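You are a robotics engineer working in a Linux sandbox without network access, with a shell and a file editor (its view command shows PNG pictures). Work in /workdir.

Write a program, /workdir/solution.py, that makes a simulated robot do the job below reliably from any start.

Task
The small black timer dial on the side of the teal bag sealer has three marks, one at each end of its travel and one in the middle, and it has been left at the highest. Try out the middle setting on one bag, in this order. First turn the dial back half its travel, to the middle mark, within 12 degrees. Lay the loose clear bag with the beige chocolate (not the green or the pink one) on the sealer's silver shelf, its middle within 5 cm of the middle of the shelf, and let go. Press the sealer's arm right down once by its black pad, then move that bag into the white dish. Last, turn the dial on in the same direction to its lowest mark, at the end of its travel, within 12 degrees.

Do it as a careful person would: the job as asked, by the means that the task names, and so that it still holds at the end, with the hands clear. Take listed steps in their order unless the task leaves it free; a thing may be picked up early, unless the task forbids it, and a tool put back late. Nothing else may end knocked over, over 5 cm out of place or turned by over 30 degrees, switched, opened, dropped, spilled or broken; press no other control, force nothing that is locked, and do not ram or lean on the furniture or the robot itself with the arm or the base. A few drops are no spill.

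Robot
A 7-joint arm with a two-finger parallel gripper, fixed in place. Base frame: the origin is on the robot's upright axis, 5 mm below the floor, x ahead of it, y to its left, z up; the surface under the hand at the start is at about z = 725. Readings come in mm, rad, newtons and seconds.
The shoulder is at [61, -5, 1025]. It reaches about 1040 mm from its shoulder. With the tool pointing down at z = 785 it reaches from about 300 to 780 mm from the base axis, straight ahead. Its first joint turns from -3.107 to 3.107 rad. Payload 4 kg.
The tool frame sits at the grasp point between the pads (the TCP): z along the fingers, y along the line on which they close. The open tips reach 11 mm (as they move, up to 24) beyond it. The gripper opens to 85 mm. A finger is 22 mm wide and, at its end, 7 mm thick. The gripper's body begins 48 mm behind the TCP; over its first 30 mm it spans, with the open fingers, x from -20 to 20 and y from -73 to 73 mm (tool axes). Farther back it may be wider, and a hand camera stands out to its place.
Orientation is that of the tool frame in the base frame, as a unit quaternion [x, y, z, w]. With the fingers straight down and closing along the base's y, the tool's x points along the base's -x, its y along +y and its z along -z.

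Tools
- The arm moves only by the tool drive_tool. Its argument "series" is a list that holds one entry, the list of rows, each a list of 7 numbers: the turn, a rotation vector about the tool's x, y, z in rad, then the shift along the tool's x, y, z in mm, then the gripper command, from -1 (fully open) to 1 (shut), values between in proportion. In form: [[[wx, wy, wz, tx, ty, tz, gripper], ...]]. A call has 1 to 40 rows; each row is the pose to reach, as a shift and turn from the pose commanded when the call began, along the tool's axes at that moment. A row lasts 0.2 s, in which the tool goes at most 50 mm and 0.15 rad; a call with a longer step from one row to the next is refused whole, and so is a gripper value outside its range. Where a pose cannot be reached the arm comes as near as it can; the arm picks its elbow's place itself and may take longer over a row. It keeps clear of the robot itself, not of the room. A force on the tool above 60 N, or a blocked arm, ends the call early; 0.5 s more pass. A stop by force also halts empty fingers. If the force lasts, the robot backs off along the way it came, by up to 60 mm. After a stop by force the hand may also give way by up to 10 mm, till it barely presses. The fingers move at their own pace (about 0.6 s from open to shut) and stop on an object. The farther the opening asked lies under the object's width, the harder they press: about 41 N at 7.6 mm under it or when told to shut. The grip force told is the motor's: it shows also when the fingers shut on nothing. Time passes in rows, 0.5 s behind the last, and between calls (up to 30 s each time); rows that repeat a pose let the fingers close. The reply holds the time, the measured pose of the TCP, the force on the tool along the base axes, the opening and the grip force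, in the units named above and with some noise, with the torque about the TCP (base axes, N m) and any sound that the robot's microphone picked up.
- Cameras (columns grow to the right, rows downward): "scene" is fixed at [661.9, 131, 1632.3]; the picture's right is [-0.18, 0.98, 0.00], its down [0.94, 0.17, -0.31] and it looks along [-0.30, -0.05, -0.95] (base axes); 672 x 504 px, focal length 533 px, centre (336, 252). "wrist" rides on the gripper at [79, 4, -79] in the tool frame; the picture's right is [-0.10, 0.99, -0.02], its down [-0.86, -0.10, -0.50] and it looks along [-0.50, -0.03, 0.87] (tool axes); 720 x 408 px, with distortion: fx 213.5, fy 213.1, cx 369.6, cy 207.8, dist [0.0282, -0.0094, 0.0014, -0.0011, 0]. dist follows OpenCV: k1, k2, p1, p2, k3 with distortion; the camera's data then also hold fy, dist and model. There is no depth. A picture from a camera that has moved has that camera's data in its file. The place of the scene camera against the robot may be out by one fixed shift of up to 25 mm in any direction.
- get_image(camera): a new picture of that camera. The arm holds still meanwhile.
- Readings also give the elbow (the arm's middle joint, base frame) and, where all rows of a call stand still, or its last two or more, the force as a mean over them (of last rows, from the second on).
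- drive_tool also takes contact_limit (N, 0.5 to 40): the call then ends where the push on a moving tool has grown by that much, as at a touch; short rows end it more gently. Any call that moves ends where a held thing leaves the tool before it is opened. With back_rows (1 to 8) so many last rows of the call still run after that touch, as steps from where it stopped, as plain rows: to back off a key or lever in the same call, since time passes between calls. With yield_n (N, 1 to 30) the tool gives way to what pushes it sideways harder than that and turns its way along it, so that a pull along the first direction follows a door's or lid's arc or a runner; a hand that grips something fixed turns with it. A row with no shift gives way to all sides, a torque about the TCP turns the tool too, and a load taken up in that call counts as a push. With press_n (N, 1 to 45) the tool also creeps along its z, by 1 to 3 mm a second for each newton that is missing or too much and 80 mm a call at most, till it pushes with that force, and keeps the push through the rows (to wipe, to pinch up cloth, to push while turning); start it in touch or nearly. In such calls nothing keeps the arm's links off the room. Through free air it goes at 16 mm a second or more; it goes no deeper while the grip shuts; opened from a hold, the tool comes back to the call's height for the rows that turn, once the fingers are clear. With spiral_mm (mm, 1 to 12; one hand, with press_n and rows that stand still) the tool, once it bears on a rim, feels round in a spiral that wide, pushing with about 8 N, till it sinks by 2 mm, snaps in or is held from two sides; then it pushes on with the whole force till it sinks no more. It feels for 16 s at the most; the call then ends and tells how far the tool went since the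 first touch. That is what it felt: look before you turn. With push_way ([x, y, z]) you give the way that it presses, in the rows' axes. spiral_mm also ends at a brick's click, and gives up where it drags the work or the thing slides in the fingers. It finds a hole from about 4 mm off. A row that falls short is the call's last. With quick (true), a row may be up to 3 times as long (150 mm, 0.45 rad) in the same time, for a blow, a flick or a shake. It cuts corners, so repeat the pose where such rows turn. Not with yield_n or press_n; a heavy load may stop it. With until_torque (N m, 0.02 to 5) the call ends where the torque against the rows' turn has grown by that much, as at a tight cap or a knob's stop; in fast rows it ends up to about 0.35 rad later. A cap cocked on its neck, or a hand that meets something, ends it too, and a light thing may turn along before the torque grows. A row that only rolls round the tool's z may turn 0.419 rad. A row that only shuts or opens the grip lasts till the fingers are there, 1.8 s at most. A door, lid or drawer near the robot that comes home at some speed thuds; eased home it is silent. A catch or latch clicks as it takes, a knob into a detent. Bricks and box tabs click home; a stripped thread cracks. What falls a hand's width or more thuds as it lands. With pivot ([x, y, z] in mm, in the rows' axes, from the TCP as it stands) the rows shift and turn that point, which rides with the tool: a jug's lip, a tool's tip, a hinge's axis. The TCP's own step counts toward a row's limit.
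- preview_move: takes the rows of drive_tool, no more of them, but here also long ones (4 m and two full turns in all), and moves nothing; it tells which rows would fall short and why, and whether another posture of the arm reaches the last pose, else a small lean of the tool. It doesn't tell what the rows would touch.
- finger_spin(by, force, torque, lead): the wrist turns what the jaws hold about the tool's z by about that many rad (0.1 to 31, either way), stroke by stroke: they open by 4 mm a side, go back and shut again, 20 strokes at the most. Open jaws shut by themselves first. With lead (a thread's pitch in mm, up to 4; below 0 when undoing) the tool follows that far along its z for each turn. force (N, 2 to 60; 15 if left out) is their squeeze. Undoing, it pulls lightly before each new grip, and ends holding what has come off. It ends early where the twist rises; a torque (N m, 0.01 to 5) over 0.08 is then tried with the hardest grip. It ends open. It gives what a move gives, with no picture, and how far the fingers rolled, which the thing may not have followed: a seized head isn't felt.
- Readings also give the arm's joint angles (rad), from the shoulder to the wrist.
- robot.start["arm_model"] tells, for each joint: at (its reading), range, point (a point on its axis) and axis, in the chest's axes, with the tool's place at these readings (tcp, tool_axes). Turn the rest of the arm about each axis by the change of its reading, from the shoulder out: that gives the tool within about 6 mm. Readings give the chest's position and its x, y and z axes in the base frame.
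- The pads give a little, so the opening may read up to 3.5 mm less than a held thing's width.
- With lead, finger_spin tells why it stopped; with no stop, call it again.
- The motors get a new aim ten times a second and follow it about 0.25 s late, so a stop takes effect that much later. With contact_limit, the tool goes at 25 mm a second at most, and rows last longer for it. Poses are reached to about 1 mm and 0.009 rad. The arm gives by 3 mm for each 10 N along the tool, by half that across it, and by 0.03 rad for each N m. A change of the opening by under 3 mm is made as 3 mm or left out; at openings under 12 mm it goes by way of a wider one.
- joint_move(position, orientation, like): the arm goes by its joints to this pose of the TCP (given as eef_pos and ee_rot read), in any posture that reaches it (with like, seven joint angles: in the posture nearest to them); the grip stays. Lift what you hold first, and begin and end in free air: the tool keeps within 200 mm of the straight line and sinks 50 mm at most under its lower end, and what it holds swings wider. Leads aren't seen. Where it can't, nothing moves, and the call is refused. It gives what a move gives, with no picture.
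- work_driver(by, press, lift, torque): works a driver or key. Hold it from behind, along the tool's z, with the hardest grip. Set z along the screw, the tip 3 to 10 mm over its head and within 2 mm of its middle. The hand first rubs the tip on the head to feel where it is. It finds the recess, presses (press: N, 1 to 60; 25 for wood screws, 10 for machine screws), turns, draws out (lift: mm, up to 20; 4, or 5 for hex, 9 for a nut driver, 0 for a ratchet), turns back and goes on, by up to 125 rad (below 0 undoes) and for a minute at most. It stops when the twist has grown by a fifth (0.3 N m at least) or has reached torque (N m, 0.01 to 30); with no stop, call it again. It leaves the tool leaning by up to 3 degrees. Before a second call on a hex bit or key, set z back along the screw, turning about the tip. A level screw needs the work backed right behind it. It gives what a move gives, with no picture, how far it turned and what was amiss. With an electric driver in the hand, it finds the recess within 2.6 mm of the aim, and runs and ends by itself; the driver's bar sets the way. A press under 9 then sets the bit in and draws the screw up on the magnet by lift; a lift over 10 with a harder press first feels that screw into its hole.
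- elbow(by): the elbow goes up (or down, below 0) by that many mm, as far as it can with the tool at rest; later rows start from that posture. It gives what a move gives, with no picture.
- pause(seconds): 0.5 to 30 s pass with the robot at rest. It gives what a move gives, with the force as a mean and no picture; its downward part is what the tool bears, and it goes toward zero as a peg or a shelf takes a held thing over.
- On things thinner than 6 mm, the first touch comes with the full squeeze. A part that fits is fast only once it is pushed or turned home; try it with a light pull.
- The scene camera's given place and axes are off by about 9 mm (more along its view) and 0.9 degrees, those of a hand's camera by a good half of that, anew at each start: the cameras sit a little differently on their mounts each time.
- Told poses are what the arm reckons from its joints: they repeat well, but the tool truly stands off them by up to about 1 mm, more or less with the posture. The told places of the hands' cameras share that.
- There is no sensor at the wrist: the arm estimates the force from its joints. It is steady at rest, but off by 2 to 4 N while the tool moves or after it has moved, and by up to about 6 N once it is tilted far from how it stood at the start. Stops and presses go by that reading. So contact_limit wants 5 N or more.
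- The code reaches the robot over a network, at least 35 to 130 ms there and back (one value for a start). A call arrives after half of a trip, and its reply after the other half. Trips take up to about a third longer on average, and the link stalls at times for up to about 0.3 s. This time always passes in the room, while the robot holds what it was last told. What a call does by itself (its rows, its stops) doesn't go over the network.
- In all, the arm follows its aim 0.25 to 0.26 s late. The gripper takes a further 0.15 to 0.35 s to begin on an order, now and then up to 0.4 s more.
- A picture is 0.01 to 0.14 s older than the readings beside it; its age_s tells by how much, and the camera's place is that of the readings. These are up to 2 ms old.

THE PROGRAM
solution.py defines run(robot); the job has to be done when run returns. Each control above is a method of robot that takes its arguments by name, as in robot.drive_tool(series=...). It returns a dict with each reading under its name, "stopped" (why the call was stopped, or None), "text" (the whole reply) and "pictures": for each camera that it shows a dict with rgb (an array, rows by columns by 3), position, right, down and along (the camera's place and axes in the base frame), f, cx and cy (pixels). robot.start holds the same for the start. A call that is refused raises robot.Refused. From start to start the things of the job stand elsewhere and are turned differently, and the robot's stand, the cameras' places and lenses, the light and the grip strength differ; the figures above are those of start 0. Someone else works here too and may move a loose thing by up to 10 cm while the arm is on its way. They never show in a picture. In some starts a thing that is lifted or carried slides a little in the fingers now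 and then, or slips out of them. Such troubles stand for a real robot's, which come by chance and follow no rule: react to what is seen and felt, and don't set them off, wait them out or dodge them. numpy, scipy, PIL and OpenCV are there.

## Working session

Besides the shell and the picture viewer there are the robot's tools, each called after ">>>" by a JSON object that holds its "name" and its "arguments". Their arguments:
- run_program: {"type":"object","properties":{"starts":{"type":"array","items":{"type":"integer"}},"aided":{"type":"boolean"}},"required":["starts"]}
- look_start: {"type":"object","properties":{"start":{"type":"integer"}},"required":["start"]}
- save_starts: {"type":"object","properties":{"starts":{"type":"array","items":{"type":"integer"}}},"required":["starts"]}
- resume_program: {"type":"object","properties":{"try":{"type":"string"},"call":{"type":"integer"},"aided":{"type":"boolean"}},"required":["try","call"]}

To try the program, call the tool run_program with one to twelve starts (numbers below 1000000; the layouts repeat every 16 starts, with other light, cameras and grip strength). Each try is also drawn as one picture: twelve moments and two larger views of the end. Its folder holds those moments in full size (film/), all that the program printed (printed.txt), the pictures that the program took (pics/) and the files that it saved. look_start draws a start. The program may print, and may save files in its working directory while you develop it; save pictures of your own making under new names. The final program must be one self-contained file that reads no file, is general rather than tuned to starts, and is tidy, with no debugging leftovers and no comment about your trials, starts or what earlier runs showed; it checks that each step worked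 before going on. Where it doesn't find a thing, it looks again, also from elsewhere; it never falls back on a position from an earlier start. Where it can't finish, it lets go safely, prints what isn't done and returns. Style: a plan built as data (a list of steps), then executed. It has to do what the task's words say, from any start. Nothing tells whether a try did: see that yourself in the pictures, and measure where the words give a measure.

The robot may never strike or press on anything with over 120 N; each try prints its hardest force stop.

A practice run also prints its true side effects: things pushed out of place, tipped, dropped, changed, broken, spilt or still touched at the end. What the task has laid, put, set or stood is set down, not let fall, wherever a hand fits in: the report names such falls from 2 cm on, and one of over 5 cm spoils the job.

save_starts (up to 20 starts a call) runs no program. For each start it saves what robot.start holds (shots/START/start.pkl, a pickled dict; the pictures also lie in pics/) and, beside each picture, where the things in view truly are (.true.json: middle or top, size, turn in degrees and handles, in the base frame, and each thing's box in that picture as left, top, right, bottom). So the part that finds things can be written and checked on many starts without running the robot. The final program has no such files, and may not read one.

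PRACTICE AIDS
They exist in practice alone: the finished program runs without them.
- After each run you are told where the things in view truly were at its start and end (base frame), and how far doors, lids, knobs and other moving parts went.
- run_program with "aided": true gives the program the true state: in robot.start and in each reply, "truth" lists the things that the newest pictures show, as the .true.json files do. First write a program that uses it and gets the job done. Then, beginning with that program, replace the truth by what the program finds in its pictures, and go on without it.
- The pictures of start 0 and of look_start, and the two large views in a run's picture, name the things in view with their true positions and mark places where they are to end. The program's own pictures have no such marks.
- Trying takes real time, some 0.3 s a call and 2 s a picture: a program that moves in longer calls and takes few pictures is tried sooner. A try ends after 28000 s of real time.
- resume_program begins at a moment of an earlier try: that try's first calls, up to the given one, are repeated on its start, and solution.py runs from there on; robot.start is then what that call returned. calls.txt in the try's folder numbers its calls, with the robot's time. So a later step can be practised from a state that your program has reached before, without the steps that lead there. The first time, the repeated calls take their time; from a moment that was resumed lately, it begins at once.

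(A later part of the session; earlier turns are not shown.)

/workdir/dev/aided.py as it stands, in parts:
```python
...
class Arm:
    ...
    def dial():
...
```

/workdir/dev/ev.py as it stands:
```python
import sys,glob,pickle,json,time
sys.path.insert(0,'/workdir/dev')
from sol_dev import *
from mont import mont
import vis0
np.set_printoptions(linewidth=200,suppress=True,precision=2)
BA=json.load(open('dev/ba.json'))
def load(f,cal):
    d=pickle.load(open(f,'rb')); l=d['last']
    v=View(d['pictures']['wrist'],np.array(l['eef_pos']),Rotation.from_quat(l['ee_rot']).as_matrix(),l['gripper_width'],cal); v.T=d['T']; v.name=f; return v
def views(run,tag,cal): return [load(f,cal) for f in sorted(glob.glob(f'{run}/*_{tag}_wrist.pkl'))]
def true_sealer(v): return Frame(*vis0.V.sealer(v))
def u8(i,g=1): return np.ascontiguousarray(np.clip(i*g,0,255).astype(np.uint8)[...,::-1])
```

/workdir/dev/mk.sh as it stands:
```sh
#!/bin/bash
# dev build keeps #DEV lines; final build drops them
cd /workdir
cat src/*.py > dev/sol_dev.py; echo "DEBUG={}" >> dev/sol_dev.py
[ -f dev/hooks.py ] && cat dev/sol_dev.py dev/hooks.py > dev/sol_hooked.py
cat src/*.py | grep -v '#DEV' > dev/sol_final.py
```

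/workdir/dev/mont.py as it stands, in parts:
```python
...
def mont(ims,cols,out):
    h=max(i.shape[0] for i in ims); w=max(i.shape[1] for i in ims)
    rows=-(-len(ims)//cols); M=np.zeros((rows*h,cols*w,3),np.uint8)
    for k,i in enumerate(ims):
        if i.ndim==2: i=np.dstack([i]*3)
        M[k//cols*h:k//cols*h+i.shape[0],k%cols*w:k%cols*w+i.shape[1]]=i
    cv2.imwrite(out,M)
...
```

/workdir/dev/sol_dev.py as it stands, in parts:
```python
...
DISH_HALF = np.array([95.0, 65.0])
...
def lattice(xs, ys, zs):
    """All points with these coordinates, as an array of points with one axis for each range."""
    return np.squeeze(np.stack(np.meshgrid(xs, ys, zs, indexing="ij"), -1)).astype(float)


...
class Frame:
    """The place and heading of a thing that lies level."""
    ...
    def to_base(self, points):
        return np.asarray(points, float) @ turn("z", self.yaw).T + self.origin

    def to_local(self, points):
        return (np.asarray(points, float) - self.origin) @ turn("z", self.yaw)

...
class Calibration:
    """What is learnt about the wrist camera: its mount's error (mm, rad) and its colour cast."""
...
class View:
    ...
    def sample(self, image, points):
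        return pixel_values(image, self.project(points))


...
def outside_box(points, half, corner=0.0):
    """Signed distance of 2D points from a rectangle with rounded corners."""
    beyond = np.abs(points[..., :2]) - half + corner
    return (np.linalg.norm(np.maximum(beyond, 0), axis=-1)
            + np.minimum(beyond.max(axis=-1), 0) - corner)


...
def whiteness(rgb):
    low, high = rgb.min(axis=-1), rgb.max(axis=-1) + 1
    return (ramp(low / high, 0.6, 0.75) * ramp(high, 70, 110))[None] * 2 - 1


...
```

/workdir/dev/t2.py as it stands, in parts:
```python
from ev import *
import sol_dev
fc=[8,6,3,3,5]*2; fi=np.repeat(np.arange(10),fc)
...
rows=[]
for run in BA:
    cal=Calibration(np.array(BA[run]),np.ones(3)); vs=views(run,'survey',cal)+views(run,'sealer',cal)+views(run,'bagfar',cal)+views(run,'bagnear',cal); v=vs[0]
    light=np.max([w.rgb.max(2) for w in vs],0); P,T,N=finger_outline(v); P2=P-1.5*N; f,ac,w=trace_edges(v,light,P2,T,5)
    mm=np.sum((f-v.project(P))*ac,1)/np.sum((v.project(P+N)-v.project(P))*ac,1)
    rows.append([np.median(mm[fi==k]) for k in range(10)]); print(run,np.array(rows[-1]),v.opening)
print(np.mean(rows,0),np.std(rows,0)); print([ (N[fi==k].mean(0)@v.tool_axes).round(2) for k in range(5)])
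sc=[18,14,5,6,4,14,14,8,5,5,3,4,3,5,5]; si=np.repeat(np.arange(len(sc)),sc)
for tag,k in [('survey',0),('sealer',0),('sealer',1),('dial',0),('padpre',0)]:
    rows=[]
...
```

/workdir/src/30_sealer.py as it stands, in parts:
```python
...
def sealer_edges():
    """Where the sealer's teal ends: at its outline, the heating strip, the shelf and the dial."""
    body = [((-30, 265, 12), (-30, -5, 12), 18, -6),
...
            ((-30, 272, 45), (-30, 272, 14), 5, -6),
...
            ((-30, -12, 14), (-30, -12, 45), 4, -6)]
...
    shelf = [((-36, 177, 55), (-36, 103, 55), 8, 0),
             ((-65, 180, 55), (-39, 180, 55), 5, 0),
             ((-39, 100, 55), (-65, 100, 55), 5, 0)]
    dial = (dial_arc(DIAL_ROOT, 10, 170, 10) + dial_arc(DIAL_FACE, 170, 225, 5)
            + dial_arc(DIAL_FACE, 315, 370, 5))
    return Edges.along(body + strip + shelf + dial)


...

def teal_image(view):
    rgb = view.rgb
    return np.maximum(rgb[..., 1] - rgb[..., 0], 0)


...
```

```bash
cd /workdir; python3 - <<'E'
s=open('src/30_sealer.py').read()
s=s.replace('''def teal_image(view):
    rgb = view.rgb
    return np.maximum(rgb[..., 1] - rgb[..., 0], 0)
''','''def coolness(view):
    """High on teal, zero on black and silver, low on the warm table top."""
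    return view.rgb @ np.float32([-1, 0.5, 0.5])
''').replace('teal_image(view)','coolness(view)')
s=s.replace('''             ((-65, 180, 55), (-39, 180, 55), 5, 0),
             ((-39, 100, 55), (-65, 100, 55), 5, 0)]''','''             ((-65, 180, 55), (-39, 180, 55), 5, 0),
             ((-39, 100, 55), (-65, 100, 55), 5, 0),
             ((-136, 177, 55), (-136, 103, 55), 10, 0),
             ((-100, 180, 55), (-134, 180, 55), 5, 0),
             ((-134, 100, 55), (-100, 100, 55), 5, 0)]''')
s=s.replace('''"""Where the sealer's teal ends: at its outline, the heating strip, the shelf and the dial."""''','''"""The edges of the sealer's body, heating strip, shelf and dial, as they show in coolness."""''')
open('src/30_sealer.py','w').write(s)
s=open('dev/t2.py').read()
s='from ev import *\n'+s[s.index('sc=[18'):].replace('8,5,5,3','8,5,5,10,5,5,3').replace('teal_image','coolness')
s+='''
ims=[]
for run in BA:
    cal=Calibration(np.array(BA[run]),np.ones(3)); sv=views(run,'survey',cal); td=sv[-1].T['white dish']; F=Frame(*td['top'],td['yaw']+90)
    P=F.to_base(lattice(np.arange(-120,121,1.5),np.arange(-100,101,1.5),17)); im=u8(np.mean([v.sample(v.rgb,P) for v in sv],0)); w=np.mean([whiteness(v.sample(v.rgb,P))[0] for v in sv],0)
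    o=abs(outside_box(F.to_local(P),DISH_HALF,20))<.6; w=u8(np.dstack([w*127+128]*3)); im[o]=(255,0,0); w[o]=(0,0,255); ims.append(np.vstack([im,w]))
mont(ims,9,'dev/m.png')
'''
open('dev/t2.py','w').write(s)
E
dev/mk.sh; python3 dev/t2.py 2>/dev/null
```

```text
survey [-0.88 -1.24 -1.71 -1.32 -0.36 -0.25  0.    0.63  1.76  1.04 -0.66 -0.22 -0.27 -0.41  3.01 -0.95  0.56  0.67]
    sd [0.53 0.6  0.85 0.61 0.75 0.69 0.66 0.58 0.81 1.01 0.39 1.62 0.82 0.74 4.   0.55 1.92 0.46]
sealer [-1.43 -1.23 -0.79 -0.78 -0.91  0.    0.29  0.41  0.37  0.47 -0.24  0.12  0.12  0.15  0.38  0.32  0.63 -1.21]
    sd [0.37 0.54 0.54 0.67 0.43 0.57 0.49 0.45 0.68 0.93 0.36 0.64 0.65 0.5  0.6  0.52 0.98 0.73]
sealer [-2.36 -0.83 -1.56 -1.   -0.35  0.    0.25  0.06  0.52  0.18  0.03 -0.39  0.12  0.54  0.29  0.13 -0.54 -0.39]
    sd [0.5  0.56 0.97 0.88 0.64 0.58 0.53 0.5  0.98 0.98 0.43 0.49 0.49 0.42 0.5  1.23 0.83 1.11]
dial [-0.69 -0.2  -1.2    nan -0.62 -0.17  0.62 -0.34  0.   -0.21 -0.04 -0.4   0.04  0.51  0.55  0.44  0.   -0.26]
    sd [1.5  0.52 0.57  nan 0.27 0.53 0.63 0.52 0.69 0.58 0.42 0.67 0.58 0.56 0.47 0.95 0.43 0.6 ]
padpre [ 0.   -1.82 -0.69 -1.   -0.2   0.67 -0.29  0.84  3.37   nan   nan   nan   nan   nan  3.03 -0.87 -1.75   nan]
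    sd [0.4  0.47 0.56 0.65 0.33 0.34 0.37 0.67 0.18  nan  nan  nan  nan  nan 0.27 0.   0.64  nan]
```

View /workdir/dev/m.png

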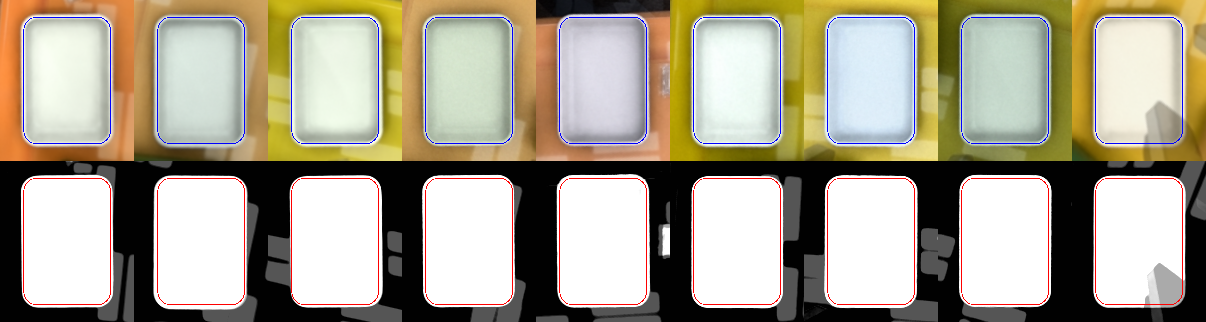

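```bash
cd /workdir && ls . src dev runs && cat dev/mk.sh && cat src/10_head.py src/20_view.py
```

```text
.:
dev
pics
runs
shots
solution.py
src
start0

dev:
aided.py
armlib.py
ba.json
ba.py
bagrect.py
base.py
ev.py
geom.py
m.png
m2.png
mk.sh
mont.py
rect.py
scene0.png
scene1.png
scene2.png
scene3.png
sol_dev.py
sol_final.py
t1.py
t2.py
t3.py
vis0.py
wrist0.png
wrist1.png
wrist2.png
wrist3.png

runs:
002_start2
003_start2
004_start2
005_start1
006_start2
007_start2
008_start0
008_start10
008_start12
008_start14
008_start3
008_start5
008_start6
008_start9

src:
10_head.py
20_view.py
30_sealer.py
40_dish.py
#!/bin/bash
# dev build keeps #DEV lines; final build drops them
cd /workdir
cat src/*.py > dev/sol_dev.py; echo "DEBUG={}" >> dev/sol_dev.py
[ -f dev/hooks.py ] && cat dev/sol_dev.py dev/hooks.py > dev/sol_hooked.py
cat src/*.py | grep -v '#DEV' > dev/sol_final.py
"""Try out the bag sealer's middle timer setting on the bag with the beige chocolate.

Lengths are in mm and angles in degrees unless stated. Everything is found with the wrist camera.
The sealer's frame stands on the table under its hinge: x points away from the dial's side,
y along the sealer toward the pad, z up. The bag's frame sits under the middle of the
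chocolate, with x toward the bag's open end.
"""
from dataclasses import dataclass, replace

import cv2
import numpy as np
from scipy.ndimage import gaussian_filter1d
from scipy.optimize import least_squares
from scipy.spatial.transform import Rotation

# Robot and room
DOWN = np.diag([-1.0, 1.0, -1.0])
OPEN = 85.0
FINGER_HALF_WIDTH = 11.0
SHOULDER_X = 60.0
ROUGH_TABLE_Z = 725.0

# Sealer, in its own frame
SHELF_Z = 55.0
SHELF_MIDDLE = np.array([-86.0, 140.0, SHELF_Z])
SHELF_HALF = np.array([50.0, 40.0])
DIAL_ROOT = np.array([-36.0, 235.0, 27.0])
DIAL_FACE = np.array([-49.5, 235.0, 27.0])
DIAL_RADIUS = 11.0
HINGE = np.array([0.0, 0.0, 76.0])
PAD_FROM_HINGE = np.array([0.0, 245.0, 24.0])
ARM_TRAVEL = 20.0
MIDDLE_MARK, LOWEST_MARK = 0.0, -50.0

# Bag and dish
CHOCOLATE_HALF = np.array([35.5, 15.5])
CHOCOLATE_TOP = 7.0
BAG_MIDDLE = np.array([19.5, 0.0, 0.0])
BAG_HALF = np.array([64.0, 24.0])
DISH_HALF = np.array([95.0, 65.0])
DISH_FLOOR_HALF = np.array([86.0, 56.0])
DISH_RIM, DISH_FLOOR = 21.0, 4.0


class Failed(Exception):
    """A step cannot be finished."""


# ---------------------------------------------------------------- geometry

def turn(axis, degrees):
    return Rotation.from_euler(axis, degrees, degrees=True).as_matrix()


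def wrap(angle, period=360.0):
    return (angle + period / 2) % period - period / 2


def unit(vectors):
    return vectors / np.maximum(np.linalg.norm(vectors, axis=-1, keepdims=True), 1e-9)


def ramp(values, zero, one):
    return np.clip((values - zero) / (one - zero), 0.0, 1.0)


def lattice(xs, ys, zs):
    """All points with these coordinates, as an array of points with one axis for each range."""
    return np.squeeze(np.stack(np.meshgrid(xs, ys, zs, indexing="ij"), -1)).astype(float)


def hand_axes(yaw, lean=0.0):
    """Fingers down, leaning forward by `lean`; the camera looks toward the heading `yaw`."""
    return turn("z", yaw) @ turn("y", -lean) @ DOWN


def tip_reach(opening):
    """How far the finger tips stand beyond the TCP; they swing on links as they close."""
    return 11.0 + 0.935 * (np.sqrt(57.15 ** 2 - (opening / 2 - 5.0) ** 2) - 43.0)


@dataclass(frozen=True)
class Frame:
    """The place and heading of a thing that lies level."""
    x: float
    y: float
    z: float
    yaw: float = 0.0

    @property
    def origin(self):
        return np.array([self.x, self.y, self.z])

    def to_base(self, points):
        return np.asarray(points, float) @ turn("z", self.yaw).T + self.origin

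    def to_local(self, points):
        return (np.asarray(points, float) - self.origin) @ turn("z", self.yaw)

    def moved(self, shift, by=0.0):
        return Frame(*self.to_base(shift), self.yaw + by)

    def is_near(self, other, mm, degrees, period=360.0):
        return (np.hypot(self.x - other.x, self.y - other.y) < mm
                and abs(wrap(self.yaw - other.yaw, period)) < degrees)


# ---------------------------------------------------------------- pictures

@dataclass
class Calibration:
    """What is learnt about the wrist camera: its mount's error (mm, rad) and its colour cast."""
    mount: np.ndarray
    white: np.ndarray


@dataclass
class View:
    """A wrist picture and the state of the hand that took it."""
    picture: dict
    tcp: np.ndarray
    tool_axes: np.ndarray
    opening: float
    calibration: Calibration

    @property
    def rgb(self):
        return (self.picture["rgb"] / self.calibration.white).astype(np.float32)

    def camera(self):
        told = np.column_stack([self.picture[axis] for axis in ("right", "down", "along")])
        shift, twist = np.split(self.calibration.mount, 2)
        return self.picture["position"] + told @ shift, told @ cv2.Rodrigues(twist)[0]

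    def project(self, points):
        """Pixels of base points; those outside the lens's field land far off the picture."""
        origin, axes = self.camera()
        local = (points - origin) @ axes
        depth = np.maximum(local[..., 2], 1.0)
        x, y = local[..., 0] / depth, local[..., 1] / depth
        k1, k2, p1, p2, k3 = self.picture["dist"]
        r2 = x * x + y * y
        gain = 1 + r2 * (k1 + r2 * (k2 + r2 * k3))
        column = self.picture["f"] * (x * gain + 2 * p1 * x * y + p2 * (r2 + 2 * x * x))
        row = self.picture["fy"] * (y * gain + 2 * p2 * x * y + p1 * (r2 + 2 * y * y))
        pixels = np.stack([column + self.picture["cx"], row + self.picture["cy"]], -1) - 0.5
        return np.where((r2 < 3.6)[..., None], pixels, -1000.0)

    def sees(self, points):
        """Which base points lie in the picture and are not hidden by the gripper."""
        pixels = self.project(points)
        height, width = self.picture["rgb"].shape[:2]
        clear = np.all((pixels > 2) & (pixels < [width - 3, height - 3]), axis=-1)
        eye = (self.camera()[0] - self.tcp) @ self.tool_axes
        rays = (points - self.tcp) @ self.tool_axes - eye
        for across in (19.0, 11.0, 4.0, -4.0, -11.0, -19.0):
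            share = (across - eye[0]) / np.minimum(rays[..., 0], -1e-6)
            out = np.abs(eye[1] + share * rays[..., 1]) - self.opening / 2
            back = tip_reach(self.opening) - (eye[2] + share * rays[..., 2])
            finger = (abs(across) < 12) & (back > 0) & (out > -1) & (out < 12 + back / 8)
            links = ((back > 34) & (out < back - 2)
                     & (out > -2 - np.maximum(back - 42, 0) * self.opening / OPEN))
            clear &= ~((share < 1) & (out < 50) & (finger | links | (back > 62)))
        return clear

    def sample(self, image, points):
        return pixel_values(image, self.project(points))


def pixel_values(image, pixels):
    rows = pixels.reshape(-1, pixels.shape[-2], 2).astype(np.float32)
    values = cv2.remap(image, rows, None, cv2.INTER_LINEAR, borderMode=cv2.BORDER_REPLICATE)
    return values.reshape(pixels.shape[:-1] + image.shape[2:])


@dataclass
class Edges:
    """Points on a thing's edges. Walking along an edge, the lighter side is seen on the left.
    A rounded edge is given by its axis, with its radius toward that side."""
    points: np.ndarray
    tangents: np.ndarray
    radii: np.ndarray

    @classmethod
    def along(cls, segments):
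        samples = []
        for start, end, count, radius in segments:
            start, end = np.array(start, float), np.array(end, float)
            for share in (np.arange(count) + 0.5) / count:
                samples.append((start + share * (end - start), unit(end - start), radius))
        return cls(*map(np.array, zip(*samples)))

    def seen_from(self, view, origin, axes):
        """Outline points, tangents and normals (toward the lighter side) in the base frame."""
        points, tangents = self.points @ axes.T + origin, self.tangents @ axes.T
        normals = unit(np.cross(tangents, points - view.camera()[0]))
        return points + self.radii[:, None] * normals, tangents, normals


def trace_edges(view, image, points, tangents, reach):
    """Look across each expected edge for the step in `image`: its pixel, direction and weight."""
    pixels = view.project(points)
    along = unit(view.project(points + tangents) - pixels)
    across = along[:, ::-1] * [1, -1]
    offsets = np.arange(-reach - 2, reach + 2.1, 0.125)
    lines = pixels[:, None] + offsets[:, None] * across[:, None]
    profile = np.mean([pixel_values(image, lines + k * along[:, None]) for k in (-1, 0, 1)], 0)
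    slope = gaussian_filter1d(profile, 5, axis=1, order=1, mode="nearest") * 8
    best = np.argmax(slope * np.exp(-0.5 * (offsets / (reach + 2)) ** 2), axis=1)
    weight = ramp(slope[np.arange(len(best)), best], 1.5, 6.0) * (np.abs(offsets[best]) < reach)
    return pixels + offsets[best, None] * across, across, weight


def edge_misfit(view, points, trace):
    found, across, weight = trace
    return weight * np.sum((view.project(points) - found) * across, axis=1)
```

```bash
cd /workdir && cat src/30_sealer.py src/40_dish.py
```

```text
# ---------------------------------------------------------------- the fingers and the sealer

def finger_edges():
    """The outline of the open fingers' ends, in the tool frame."""
    one = [((-11, 43, -18), (-11, 43, 7), 8, 0),
           ((-8, 42.85, 11), (6, 42.85, 11), 5, 0),
           ((11, 43, 7.9), (11, 48, 7.9), 4, 0),
           ((11, 49.25, 7), (11, 49.25, 2), 3, 0),
           ((11, 53.2, -3), (11, 53.2, -16), 5, 0)]
    mirror = np.array([1, -1, 1])
    return Edges.along(one + [(mirror * b, mirror * a, n, r) for a, b, n, r in one])


def dial_arc(centre, start, end, count):
    angles = np.radians(np.linspace(start, end, count + 1))
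    rim = centre + DIAL_RADIUS * np.column_stack([0 * angles, np.cos(angles), np.sin(angles)])
    return [(a, b, 1, 0) for a, b in zip(rim, rim[1:])]


def sealer_edges():
    """The edges of the sealer's body, heating strip, shelf and dial, as they show in coolness."""
    body = [((-30, 265, 12), (-30, -5, 12), 18, -6),
            ((36, 60, 48.8), (36, 265, 48.8), 14, -6),
            ((-30, 272, 45), (-30, 272, 14), 5, -6),
            ((32, 273, 48), (-28, 273, 48), 6, -6),
            ((-30, -12, 14), (-30, -12, 45), 4, -6)]
    strip = [((-7, 40, 54.3), (-7, 250, 54.3), 14, 0),
             ((8, 250, 57.4), (8, 40, 57.4), 14, 0)]
    shelf = [((-36, 177, 55), (-36, 103, 55), 8, 0),
             ((-65, 180, 55), (-39, 180, 55), 5, 0),
             ((-39, 100, 55), (-65, 100, 55), 5, 0),
             ((-136, 177, 55), (-136, 103, 55), 10, 0),
             ((-100, 180, 55), (-134, 180, 55), 5, 0),
             ((-134, 100, 55), (-100, 100, 55), 5, 0)]
    dial = (dial_arc(DIAL_ROOT, 10, 170, 10) + dial_arc(DIAL_FACE, 170, 225, 5)
            + dial_arc(DIAL_FACE, 315, 370, 5))
    return Edges.along(body + strip + shelf + dial)


FINGER_EDGES = finger_edges()
SEALER_EDGES = sealer_edges()


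def coolness(view):
    """High on teal, zero on black and silver, low on the warm table top."""
    return view.rgb @ np.float32([-1, 0.5, 0.5])


def finger_outline(view):
    return FINGER_EDGES.seen_from(view, view.tcp, view.tool_axes)


def sealer_outline(view, sealer):
    return SEALER_EDGES.seen_from(view, sealer.origin, turn("z", sealer.yaw))


def behind_shelf(view, sealer, points):
    eye, local = sealer.to_local(view.camera()[0]), sealer.to_local(points)
    share = (SHELF_Z - local[:, 2]) / (eye[2] - local[:, 2])
    crossing = (local + share[:, None] * (eye - local) - SHELF_MIDDLE)[:, :2]
    return (local[:, 2] < SHELF_Z - 1) & np.all(np.abs(crossing) < SHELF_HALF + 4, axis=1)


def trace_fingers(views):
    """Shift the camera so that the fingers show where they are. Returns a function that gives
    their misfit. They are what stays dark in every one of these open-handed views."""
    view = views[0]
    light = np.max([v.rgb.max(axis=2) for v in views], axis=0)
    soft = cv2.GaussianBlur(light, (0, 0), 1.5)
    points, tangents, normals = finger_outline(view)
    steps = np.arange(-16.5, 17, 1.5)
    shifts = lattice(steps, steps, steps).reshape(-1, 3)
    tried = points - (shifts @ view.camera()[1].T)[:, None]
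    contrast = view.sample(soft, tried + normals) - view.sample(soft, tried - normals)
    mount = view.calibration.mount
    mount[:3] += shifts[np.argmax(contrast.sum(axis=1))]
    trace = trace_edges(view, light, points, tangents, 3.0)

    def misfit(shift=None):
        if shift is not None:
            mount[:3] = shift
        return edge_misfit(view, points, trace)

    mount[:3] = least_squares(misfit, mount[:3].copy(), loss="soft_l1").x
    return misfit


def spot_sealer(views, table_z):
    """A rough frame for the sealer, from the largest patch of teal, or None."""
    masks = []
    for view in views:
        red, green, blue = cv2.split(cv2.GaussianBlur(view.rgb, (0, 0), 1.0) + 4)
        masks.append(ramp(red / green, 0.85, 0.7) * ramp(blue / green, 0.75, 0.9)
                     * ramp(green, 25, 40))

    def teal_share(points):
        seen = [view.sees(points) for view in views]
        teal = [s * view.sample(mask, points) for s, view, mask in zip(seen, views, masks)]
        return np.sum(teal, axis=0) / np.maximum(np.sum(seen, axis=0), 1)

    plane = lattice(np.arange(200, 1000, 4), np.arange(-500, 800, 4), table_z + SHELF_Z)
    patches = cv2.morphologyEx(np.uint8(teal_share(plane) > 0.5), cv2.MORPH_CLOSE, np.ones((7, 7)))
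    count, labels, stats, _ = cv2.connectedComponentsWithStats(patches)
    if count < 2:
        return None
    patch = plane[labels == 1 + np.argmax(stats[1:, cv2.CC_STAT_AREA])]
    if len(patch) < 400:
        return None
    x, y, _ = patch.mean(axis=0)
    across = np.linalg.eigh(np.cov(patch[:, :2].T))[1][:, 0]
    across *= np.sign(across @ [x, y])
    heading = np.degrees(np.arctan2(across[1], across[0]))

    steps = np.arange(-64, 65, 8)
    shifts = lattice(steps, steps, [-8, 0, 8]).reshape(-1, 3)
    best, best_score = None, 0.0
    for yaw in heading + np.arange(-20, 21, 4):
        sealer = Frame(x, y, table_z, yaw).moved([0, -130, 0])
        score = np.zeros(len(shifts))
        for view, mask in zip(views, masks):
            points, _, normals = sealer_outline(view, sealer)
            tried, out = points[::2] + shifts[:, None], 6 * normals[::2]
            score += np.sum(view.sample(mask, tried + out) - view.sample(mask, tried - out), axis=1)
        if score.max() > best_score:
            best, best_score = Frame(*(sealer.origin + shifts[np.argmax(score)]), yaw), score.max()
    return best


def fit_sealer(views, sealer, finger_misfit=None):
    """Fit the sealer's edges to the views; None if they don't fit. With the fingers' misfit, the
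    table's height and the camera's mount are fitted as well."""
    calibration = views[0].calibration
    images = [coolness(view) for view in views]
    values = np.array([sealer.x, sealer.y, sealer.yaw, sealer.z, *calibration.mount])
    scale = np.array([1, 1, 0.3, 1, 1, 1, 1, 0.003, 0.003, 0.003])
    free = len(values) if finger_misfit else 3

    def adopt(scaled):
        values[:free] = scaled * scale[:free]
        calibration.mount[:] = values[4:]
        return Frame(values[0], values[1], values[3], values[2])

    def sealer_misfit(frame, traces):
        return np.concatenate([edge_misfit(view, sealer_outline(view, frame)[0], trace)
                               for view, trace in zip(views, traces)])

    def misfit(scaled, traces):
        errors = sealer_misfit(adopt(scaled), traces)
        if finger_misfit:
            return np.concatenate([errors, *[finger_misfit()] * 3, 0.3 * scaled[7:]])
        return errors

    for reach in (8.0, 4.0, 2.5, 2.0):
        traces, visible = [], 0
        for view, image in zip(views, images):
            points, tangents, normals = sealer_outline(view, sealer)
            found, across, weight = trace_edges(view, image, points, tangents, reach)
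            seen = (view.sees(points + 2 * normals) & view.sees(points - 2 * normals)
                    & ~behind_shelf(view, sealer, points))
            traces.append((found, across, weight * seen))
            visible += seen.sum()
        sealer = adopt(least_squares(misfit, (values / scale)[:free], args=(traces,),
                                     loss="cauchy", f_scale=reach / 4, max_nfev=15).x)
    weights = np.concatenate([trace[2] for trace in traces])
    fitting = np.sum((weights > 0.3) & (np.abs(sealer_misfit(sealer, traces)) < weights))
    DEBUG.update(fit=fitting/max(visible,1),n=visible,traces=traces)  #DEV
    return sealer if fitting > max(0.55 * visible, 30) else None


def read_dial(view, sealer):
    """The angle of the dial's white pointer, clockwise from upright, or None if it doesn't show."""
    steps = np.arange(-15, 15.1, 0.25)
    face = lattice(0, steps, steps)
    light = view.sample(view.rgb.min(axis=2), sealer.to_base(DIAL_FACE + face))
    y, z = face[12:-12, 12:-12, 1], face[12:-12, 12:-12, 2]
    angles = np.arange(-70.0, 70.1, 1.0)
    scores = []
    for angle in np.radians(angles):
        outward = z * np.cos(angle) - y * np.sin(angle)
        aside = (y * np.cos(angle) + z * np.sin(angle)) / 1.3
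        ridge = (1 - aside ** 2) * np.exp(-aside ** 2 / 2) * ramp(np.abs(outward - 6.5), 5.5, 4)
        ridge = (ridge / ridge[ridge > 0].sum()).astype(np.float32)
        scores.append(cv2.matchTemplate(light, ridge, cv2.TM_CCORR))
    scores = np.array(scores)
    off_centre = np.linalg.norm(face[48:-48, 48:-48], axis=2)
    best = (scores * (1 - 0.02 * off_centre ** 2)).max(axis=(1, 2))
    DEBUG.update(dial=best.max(),off=(np.array(np.unravel_index(np.argmax(scores[np.argmax(best)]),scores.shape[1:]))-12)/4)  #DEV
    return float(angles[np.argmax(best)]) if best.max() > 6 else None


# ---------------------------------------------------------------- the dish and the bag

def outside_box(points, half, corner=0.0):
    """Signed distance of 2D points from a rectangle with rounded corners."""
    beyond = np.abs(points[..., :2]) - half + corner
    return (np.linalg.norm(np.maximum(beyond, 0), axis=-1)
            + np.minimum(beyond.max(axis=-1), 0) - corner)


def zone(mask):
    return mask / max(np.sum(mask), 1e-9)


def plan_view(views, classify, centre, radius, step):
    """Colour classes on a level square, as a mean over the views: its points and its layers."""
    steps = np.arange(-radius, radius + step / 2, step)
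    plane = centre + lattice(steps, steps, 0)
    seen = [view.sees(plane) for view in views]
    layers = sum(s * classify(view.sample(view.rgb, plane)) for s, view in zip(seen, views))
    return plane, (layers / np.maximum(np.sum(seen, axis=0), 1)).astype(np.float32)


def match_pattern(plane, layers, pattern, size, yaws):
    """Slide and turn a pattern of layer weights over a plan view.
    Returns the places tried, and the best score and heading at each."""
    step = plane[1, 0, 0] - plane[0, 0, 0]
    border = int(size / step)
    steps = step * np.arange(-border, border + 1)
    cells = lattice(steps, steps, 0)
    scores = np.array([sum(cv2.matchTemplate(layer, np.float32(weights), cv2.TM_CCORR)
                           for layer, weights in zip(layers, pattern(cells @ turn("z", yaw))))
                       for yaw in yaws])
    return plane[border:-border, border:-border], scores.max(axis=0), yaws[scores.argmax(axis=0)]


def best_place(places, scores, yaws, z):
    cell = np.unravel_index(np.argmax(scores), scores.shape)
    return Frame(*places[cell][:2], z, yaws[cell]), scores[cell]


def whiteness(rgb):
    low, high = rgb.min(axis=-1), rgb.max(axis=-1) + 1
    return (ramp(low / high, 0.6, 0.75) * ramp(high, 70, 110))[None] * 2 - 1


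def dish_pattern(points):
    out = outside_box(points, DISH_HALF, corner=20)
    inside = ramp(out, 1.5, -1.5)
    return [(zone(inside) + zone(inside * (out > -12))) / 4 - zone((1 - inside) * (out < 12)) / 2]


def find_dish(views, around, radius):
    """The dish's frame on the table near a frame, x along its length, or None."""
    rim = around.origin + [0, 0, DISH_RIM]
    plan = plan_view(views, whiteness, rim, radius + 126, 3.0)
    dish, score = best_place(*match_pattern(*plan, dish_pattern, 126, np.arange(-90, 90, 3.0)),
                             around.z)
    DEBUG.update(dish=score)  #DEV
    return dish if score > 0.6 else None


def colour_cast(views, dish):
    """The colour in which the camera shows the white dish, where it isn't overexposed."""
    inside = dish.to_base(lattice(np.arange(-84, 85, 3), np.arange(-54, 55, 3), DISH_RIM))
    rgb = np.concatenate([view.sample(np.float32(view.picture["rgb"]), inside)[view.sees(inside)]
                          for view in views])
    high = rgb.max(axis=1)
    rgb = rgb[high <= max(240, np.percentile(high, 10))] + 1
    return np.median(rgb / rgb.mean(axis=1, keepdims=True), axis=0)
```

```bash
cd /workdir && cat dev/aided.py
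```

```text
import numpy as np, pickle
from scipy.spatial.transform import Rotation as Rot
from scipy.optimize import least_squares
DOWN=np.diag([-1.,1,-1])
def rz(a): return Rot.from_euler('z',a,degrees=True).as_matrix()
def ry(a): return Rot.from_euler('y',a,degrees=True).as_matrix()
def rx(a): return Rot.from_euler('x',a,degrees=True).as_matrix()
def wrap(a): return (a+180)%360-180
LOG=open('log.txt','w')
def log(*a): print(*a,file=LOG,flush=True)
class Arm:
    def __init__(s,robot):
        s.r=robot; s.g=-1.; s.T={}; s.take(robot.start); s.n=0; s.cp,s.cR=s.p,s.R; s.m=robot.start['arm_model']
    def take(s,rep):
        if 'eef_pos' in rep: s.last=rep
        for t in rep.get('truth') or []: s.T[t['name']]=t
        return rep
    p=property(lambda s:np.array(s.last['eef_pos'],float))
    R=property(lambda s:Rot.from_quat(s.last['ee_rot']).as_matrix())
    q=property(lambda s:np.array(s.last['joint angles'],float))
    def fk(s,q):
        m=s.m; p=np.array(m['tcp']); R=np.array(m['tool_axes']).T
        for k in range(6,-1,-1):
            Q=Rot.from_rotvec(np.array(m['axis'][k])*(q[k]-m['at'][k])).as_matrix(); c=np.array(m['point'][k])
            p=c+Q@(p-c); R=Q@R
        return p+s.last['chest position'],R
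    def jm(s,q,p=None,R=None):
        if p is None: p,R=s.fk(q)
        s.take(s.r.joint_move(position=list(map(float,p)),orientation=list(map(float,Rot.from_matrix(R).as_quat())),like=list(map(float,q)))); s.cp,s.cR=s.p,s.R
        s.say('jm',p); log('   wanted',np.round(q,2))
    def home(s,p,R):
        az=np.arctan2(p[1],p[0]-60)
        def f(q):
            a,A=s.fk(q); return np.r_[(a-p)/300,Rot.from_matrix(R.T@A).as_rotvec(),q[2]]
        q=least_squares(f,[az,.4,0,1.4,0,1.4,2.6]).x
        if s.q[1]<0:
            c=s.q; s.jm([c[0],0,c[0]-np.arctan2(s.p[1],s.p[0]-60),1.45,0,1.69,c[6]])
        s.jm(q,p,R)
    def path(s,poses,w=None,tag='go',**kw):
        if w is not None: s.g=1-2*w/85.
        rows=[[*map(float,Rot.from_matrix(s.cR.T@Q).as_rotvec()),*map(float,s.cR.T@(q-s.cp)),float(s.g)] for q,Q in poses]
        rep=s.take(s.r.drive_tool(series=[rows],**kw))
        s.cp,s.cR=(s.p,s.R) if rep['stopped'] else poses[-1]
        s.say(tag,poses[-1][0],poses[-1][1]); return rep
    def go(s,p,R=None,w=None,v=40,om=0.13,hold=0,**kw):
        R=s.cR if R is None else R; p=np.array(p,float); p0,R0=s.cp,s.cR
        rv=Rot.from_matrix(R0.T@R).as_rotvec()
        n=int(max(1,np.ceil(np.linalg.norm(p-p0)/v),np.ceil(np.linalg.norm(rv)/om)))
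        poses=[(p0+(p-p0)*k/n,R0@Rot.from_rotvec(rv*k/n).as_matrix()) for k in range(1,n+1)]
        return s.path(poses+poses[-1:]*hold,w,**kw)
    def grip(s,w): return s.path([(s.cp,s.cR)],w,tag='grip')
    def swing(s,p,yaw):
        y0=np.degrees(np.arctan2(-s.cR[0,1],s.cR[1,1])); az=lambda p:np.degrees(np.arctan2(p[1],p[0]-60))
        q7=np.degrees(s.q[6])-(az(p)-az(s.cp)); d=wrap(q7+yaw-y0-8)+8-q7
        n=int(max(1,np.ceil(np.linalg.norm(p-s.cp)/35),np.ceil(abs(d)/7.5)))
        poses=[(s.cp+(p-s.cp)*k/n,rz(y0+d*k/n)@DOWN) for k in range(1,n+1)]
        for k in range(0,n,22): s.path(poses[k:k+22],tag='swing')
    def say(s,tag,p,R=None):
        r=s.last
        log(tag,np.round(p,1),'t',r['time'],'e',np.round(s.p-p,1),None if R is None else round(np.degrees(Rot.from_matrix(R.T@s.R).magnitude()),1),'F',r['force'],'w',r['gripper_width'],r['finger_force'],'q',np.round(r['joint angles'],2),(r['stopped'] or '')[:60],r.get('sound',''))
    def snap(s,tag,cam='wrist'):
        rep=s.take(s.r.get_image(camera=cam))
        pickle.dump(dict(rep,T=dict(s.T),last=s.last if 'pictures' not in s.last else dict(s.last,pictures=None)),open(f'{s.n:02d}_{tag}_{cam}.pkl','wb')); s.n+=1
    def sealer(s):
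        a=s.T['sealer arm']; P=np.array(a['pivot']); H=np.array(a['handles'][0])
        v=(H-P); v[2]=0; v/=np.linalg.norm(v); u=np.array([v[1],-v[0],0])
        S=np.array([u,v,[0,0,1]]).T; O=P.copy(); O[2]-=76
        return O,S,np.degrees(np.arctan2(u[1],u[0]))
def run(robot):
    a=Arm(robot)
    a.home(np.array([400.,150,1060]),rz(-5)@ry(12)@DOWN); a.snap('survey')
    a.go([350,340,1040],rz(20)@ry(12)@DOWN); a.snap('survey')
    a.go([480,300,1020],rz(-25)@ry(12)@DOWN); a.snap('survey')
    O,S,yaw=a.sealer()
    W=lambda *x:O+S@np.array(x,float)
    TH=28
    def dial_pose(roll,back=0):
        R=ry(-TH)@DOWN
        corner=np.array([-38,0,-3.5]); tip=corner+11*R[:,0]; tcp=tip-(23.5+back)*R[:,2]
        return W(0,235,27)+S@rx(roll)@tcp, S@rx(roll)@R
    def dial():
        a.go(W(-150,140,190),S@ry(-15)@DOWN,w=85); a.snap('sealer')
        a.go(*dial_pose(-3,130)); a.snap('sealer')
        a.go(*dial_pose(-3,40),w=31); a.snap('dial')
        for k in range(2):
            r=a.go(*dial_pose(-3),v=8,contact_limit=8); a.snap('dialat')
            if r['stopped']: raise SystemExit
            a.grip(15); a.snap('dialgrip')
            a.path([dial_pose(r) for r in np.linspace(-3,-28,11)[1:]],tag='turn'); a.snap('dialturned'); log(a.last['torque'])
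            if k==0: a.snap('dialturned','scene')
            a.grip(31)
            a.go(*dial_pose(-28,40),v=10); a.snap('dialside')
            a.go(*dial_pose(-3,40)); a.snap('dial'); print('dial',a.T['sealer timer dial']['now'],end=' ')
        a.go(*dial_pose(-3,130))
        a.go(W(-150,235,160),S@DOWN,w=85)
    def bag(): 
        b=a.T['filled almond bag']; log('   bag',b['centre'],b['yaw'],b['tilt']); return b
    def grasp(g,z0):
        g=np.array([g[0],g[1],z0])
        a.go(g+[0,0,40],w=56); a.snap('bagpre')
        a.go(g+[0,0,26],v=10)
        a.go(g+[0,0,14],v=1.5,contact_limit=6); log('   touch',a.p[2]-z0); zt=a.p[2]
        a.go([g[0],g[1],zt+1]); a.snap('bagat')
        a.grip(34); a.snap("baggrip"); h=a.p[2]-z0
        a.go(a.cp+[0,0,12],v=6); a.snap('baglift'); bag(); return h
    dial()
    b=bag(); c=np.array(b['centre']); by=b['yaw']+90; g=c+rz(by)@[-22,0,0]; g[2]=O[2]
    a.swing(g+[0,0,170]+rz(by)@[30,0,0],by); a.snap('bagfar')
    a.go(g+[0,0,90]+rz(by)@[15,0,0]); a.snap('bagnear')
    h=grasp(g,O[2])
    a.go(g+[0,0,110]); a.swing(W(-170,140,110),yaw); a.snap('shelfpre')
    a.go(W(-140,140,55+h+12),S@DOWN); a.go(W(-76,140,55+h+12),v=20); a.snap('shelfover')
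    a.go(W(-76,140,55+h-3),v=2,contact_limit=6); log('   set',a.p[2]-O[2]-55-h)
    a.grip(56); a.go(W(-76,140,55+h+20)); a.go(W(-76,140,130),w=85); a.snap('laid'); a.go(W(-150,140,190)); a.snap('laidfar');bag()
    Rp=S@ry(-20)@DOWN
    def pad(ang,up=0):
        tip=W(0,0,76)+S@rx(ang)@[8,245,24+up]+[0,0,3.8]
        return tip-24*Rp[:,2],Rp
    a.go(W(-130,200,270),Rp,w=0)
    a.go(*pad(20,45)); a.snap('padpre')
    a.go(*pad(20,8),v=15)
    a.path([pad(x) for x in np.linspace(20,4,12)],tag='press'); a.snap('half')
    a.path([pad(x) for x in np.linspace(3,0,4)],tag='press'); a.snap('press')
    for k in range(1,13):
        z=a.p[2]; r=a.go(*pad(0,-4*k)); a.snap('press'); log('   arm',a.T['sealer arm']['now'],z-a.p[2])
        if z-a.p[2]<1 or r['force'][2]>48: break
    print('pressF',r['force'],end=' ')
    a.take(robot.pause(seconds=2.5)); a.snap('pressed')
    a.path([pad(x) for x in np.linspace(0,21,14)]+[pad(20,25),pad(20,45)],tag='up'); a.snap('padpost')
    a.go(W(-130,200,270),Rp,w=85); a.go(W(-150,140,190),S@DOWN); a.go(W(-76,140,130)); a.snap('laid'); b=bag()
    g=np.array(b['centre'])+rz(b['yaw']+90)@[-22,0,0]
    h=grasp(g,O[2]+55)
    a.go(W(-170,140,110),v=20); a.snap('out')
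    d=a.T['white dish']; dy=(d['yaw']+90+150)%180-150; g=np.array(d['top'])+rz(dy)@[-22,0,0]
    a.swing(g+[0,0,106],dy); a.snap('dishpre'); a.go(g+[0,0,h+8]);a.go(g+[0,0,h-4],v=2,contact_limit=6); log('   set',a.p[2]-g[2]-h)
    a.grip(56); a.go(g+[0,0,60]); a.go(g+[0,0,150]+rz(dy)@[30,0,0],w=85); a.snap('indish'); bag()
    a.swing(W(-170,140,190),yaw)
    dial()
    a.go([450,250,1020],ry(12)@DOWN); a.snap('end')
```

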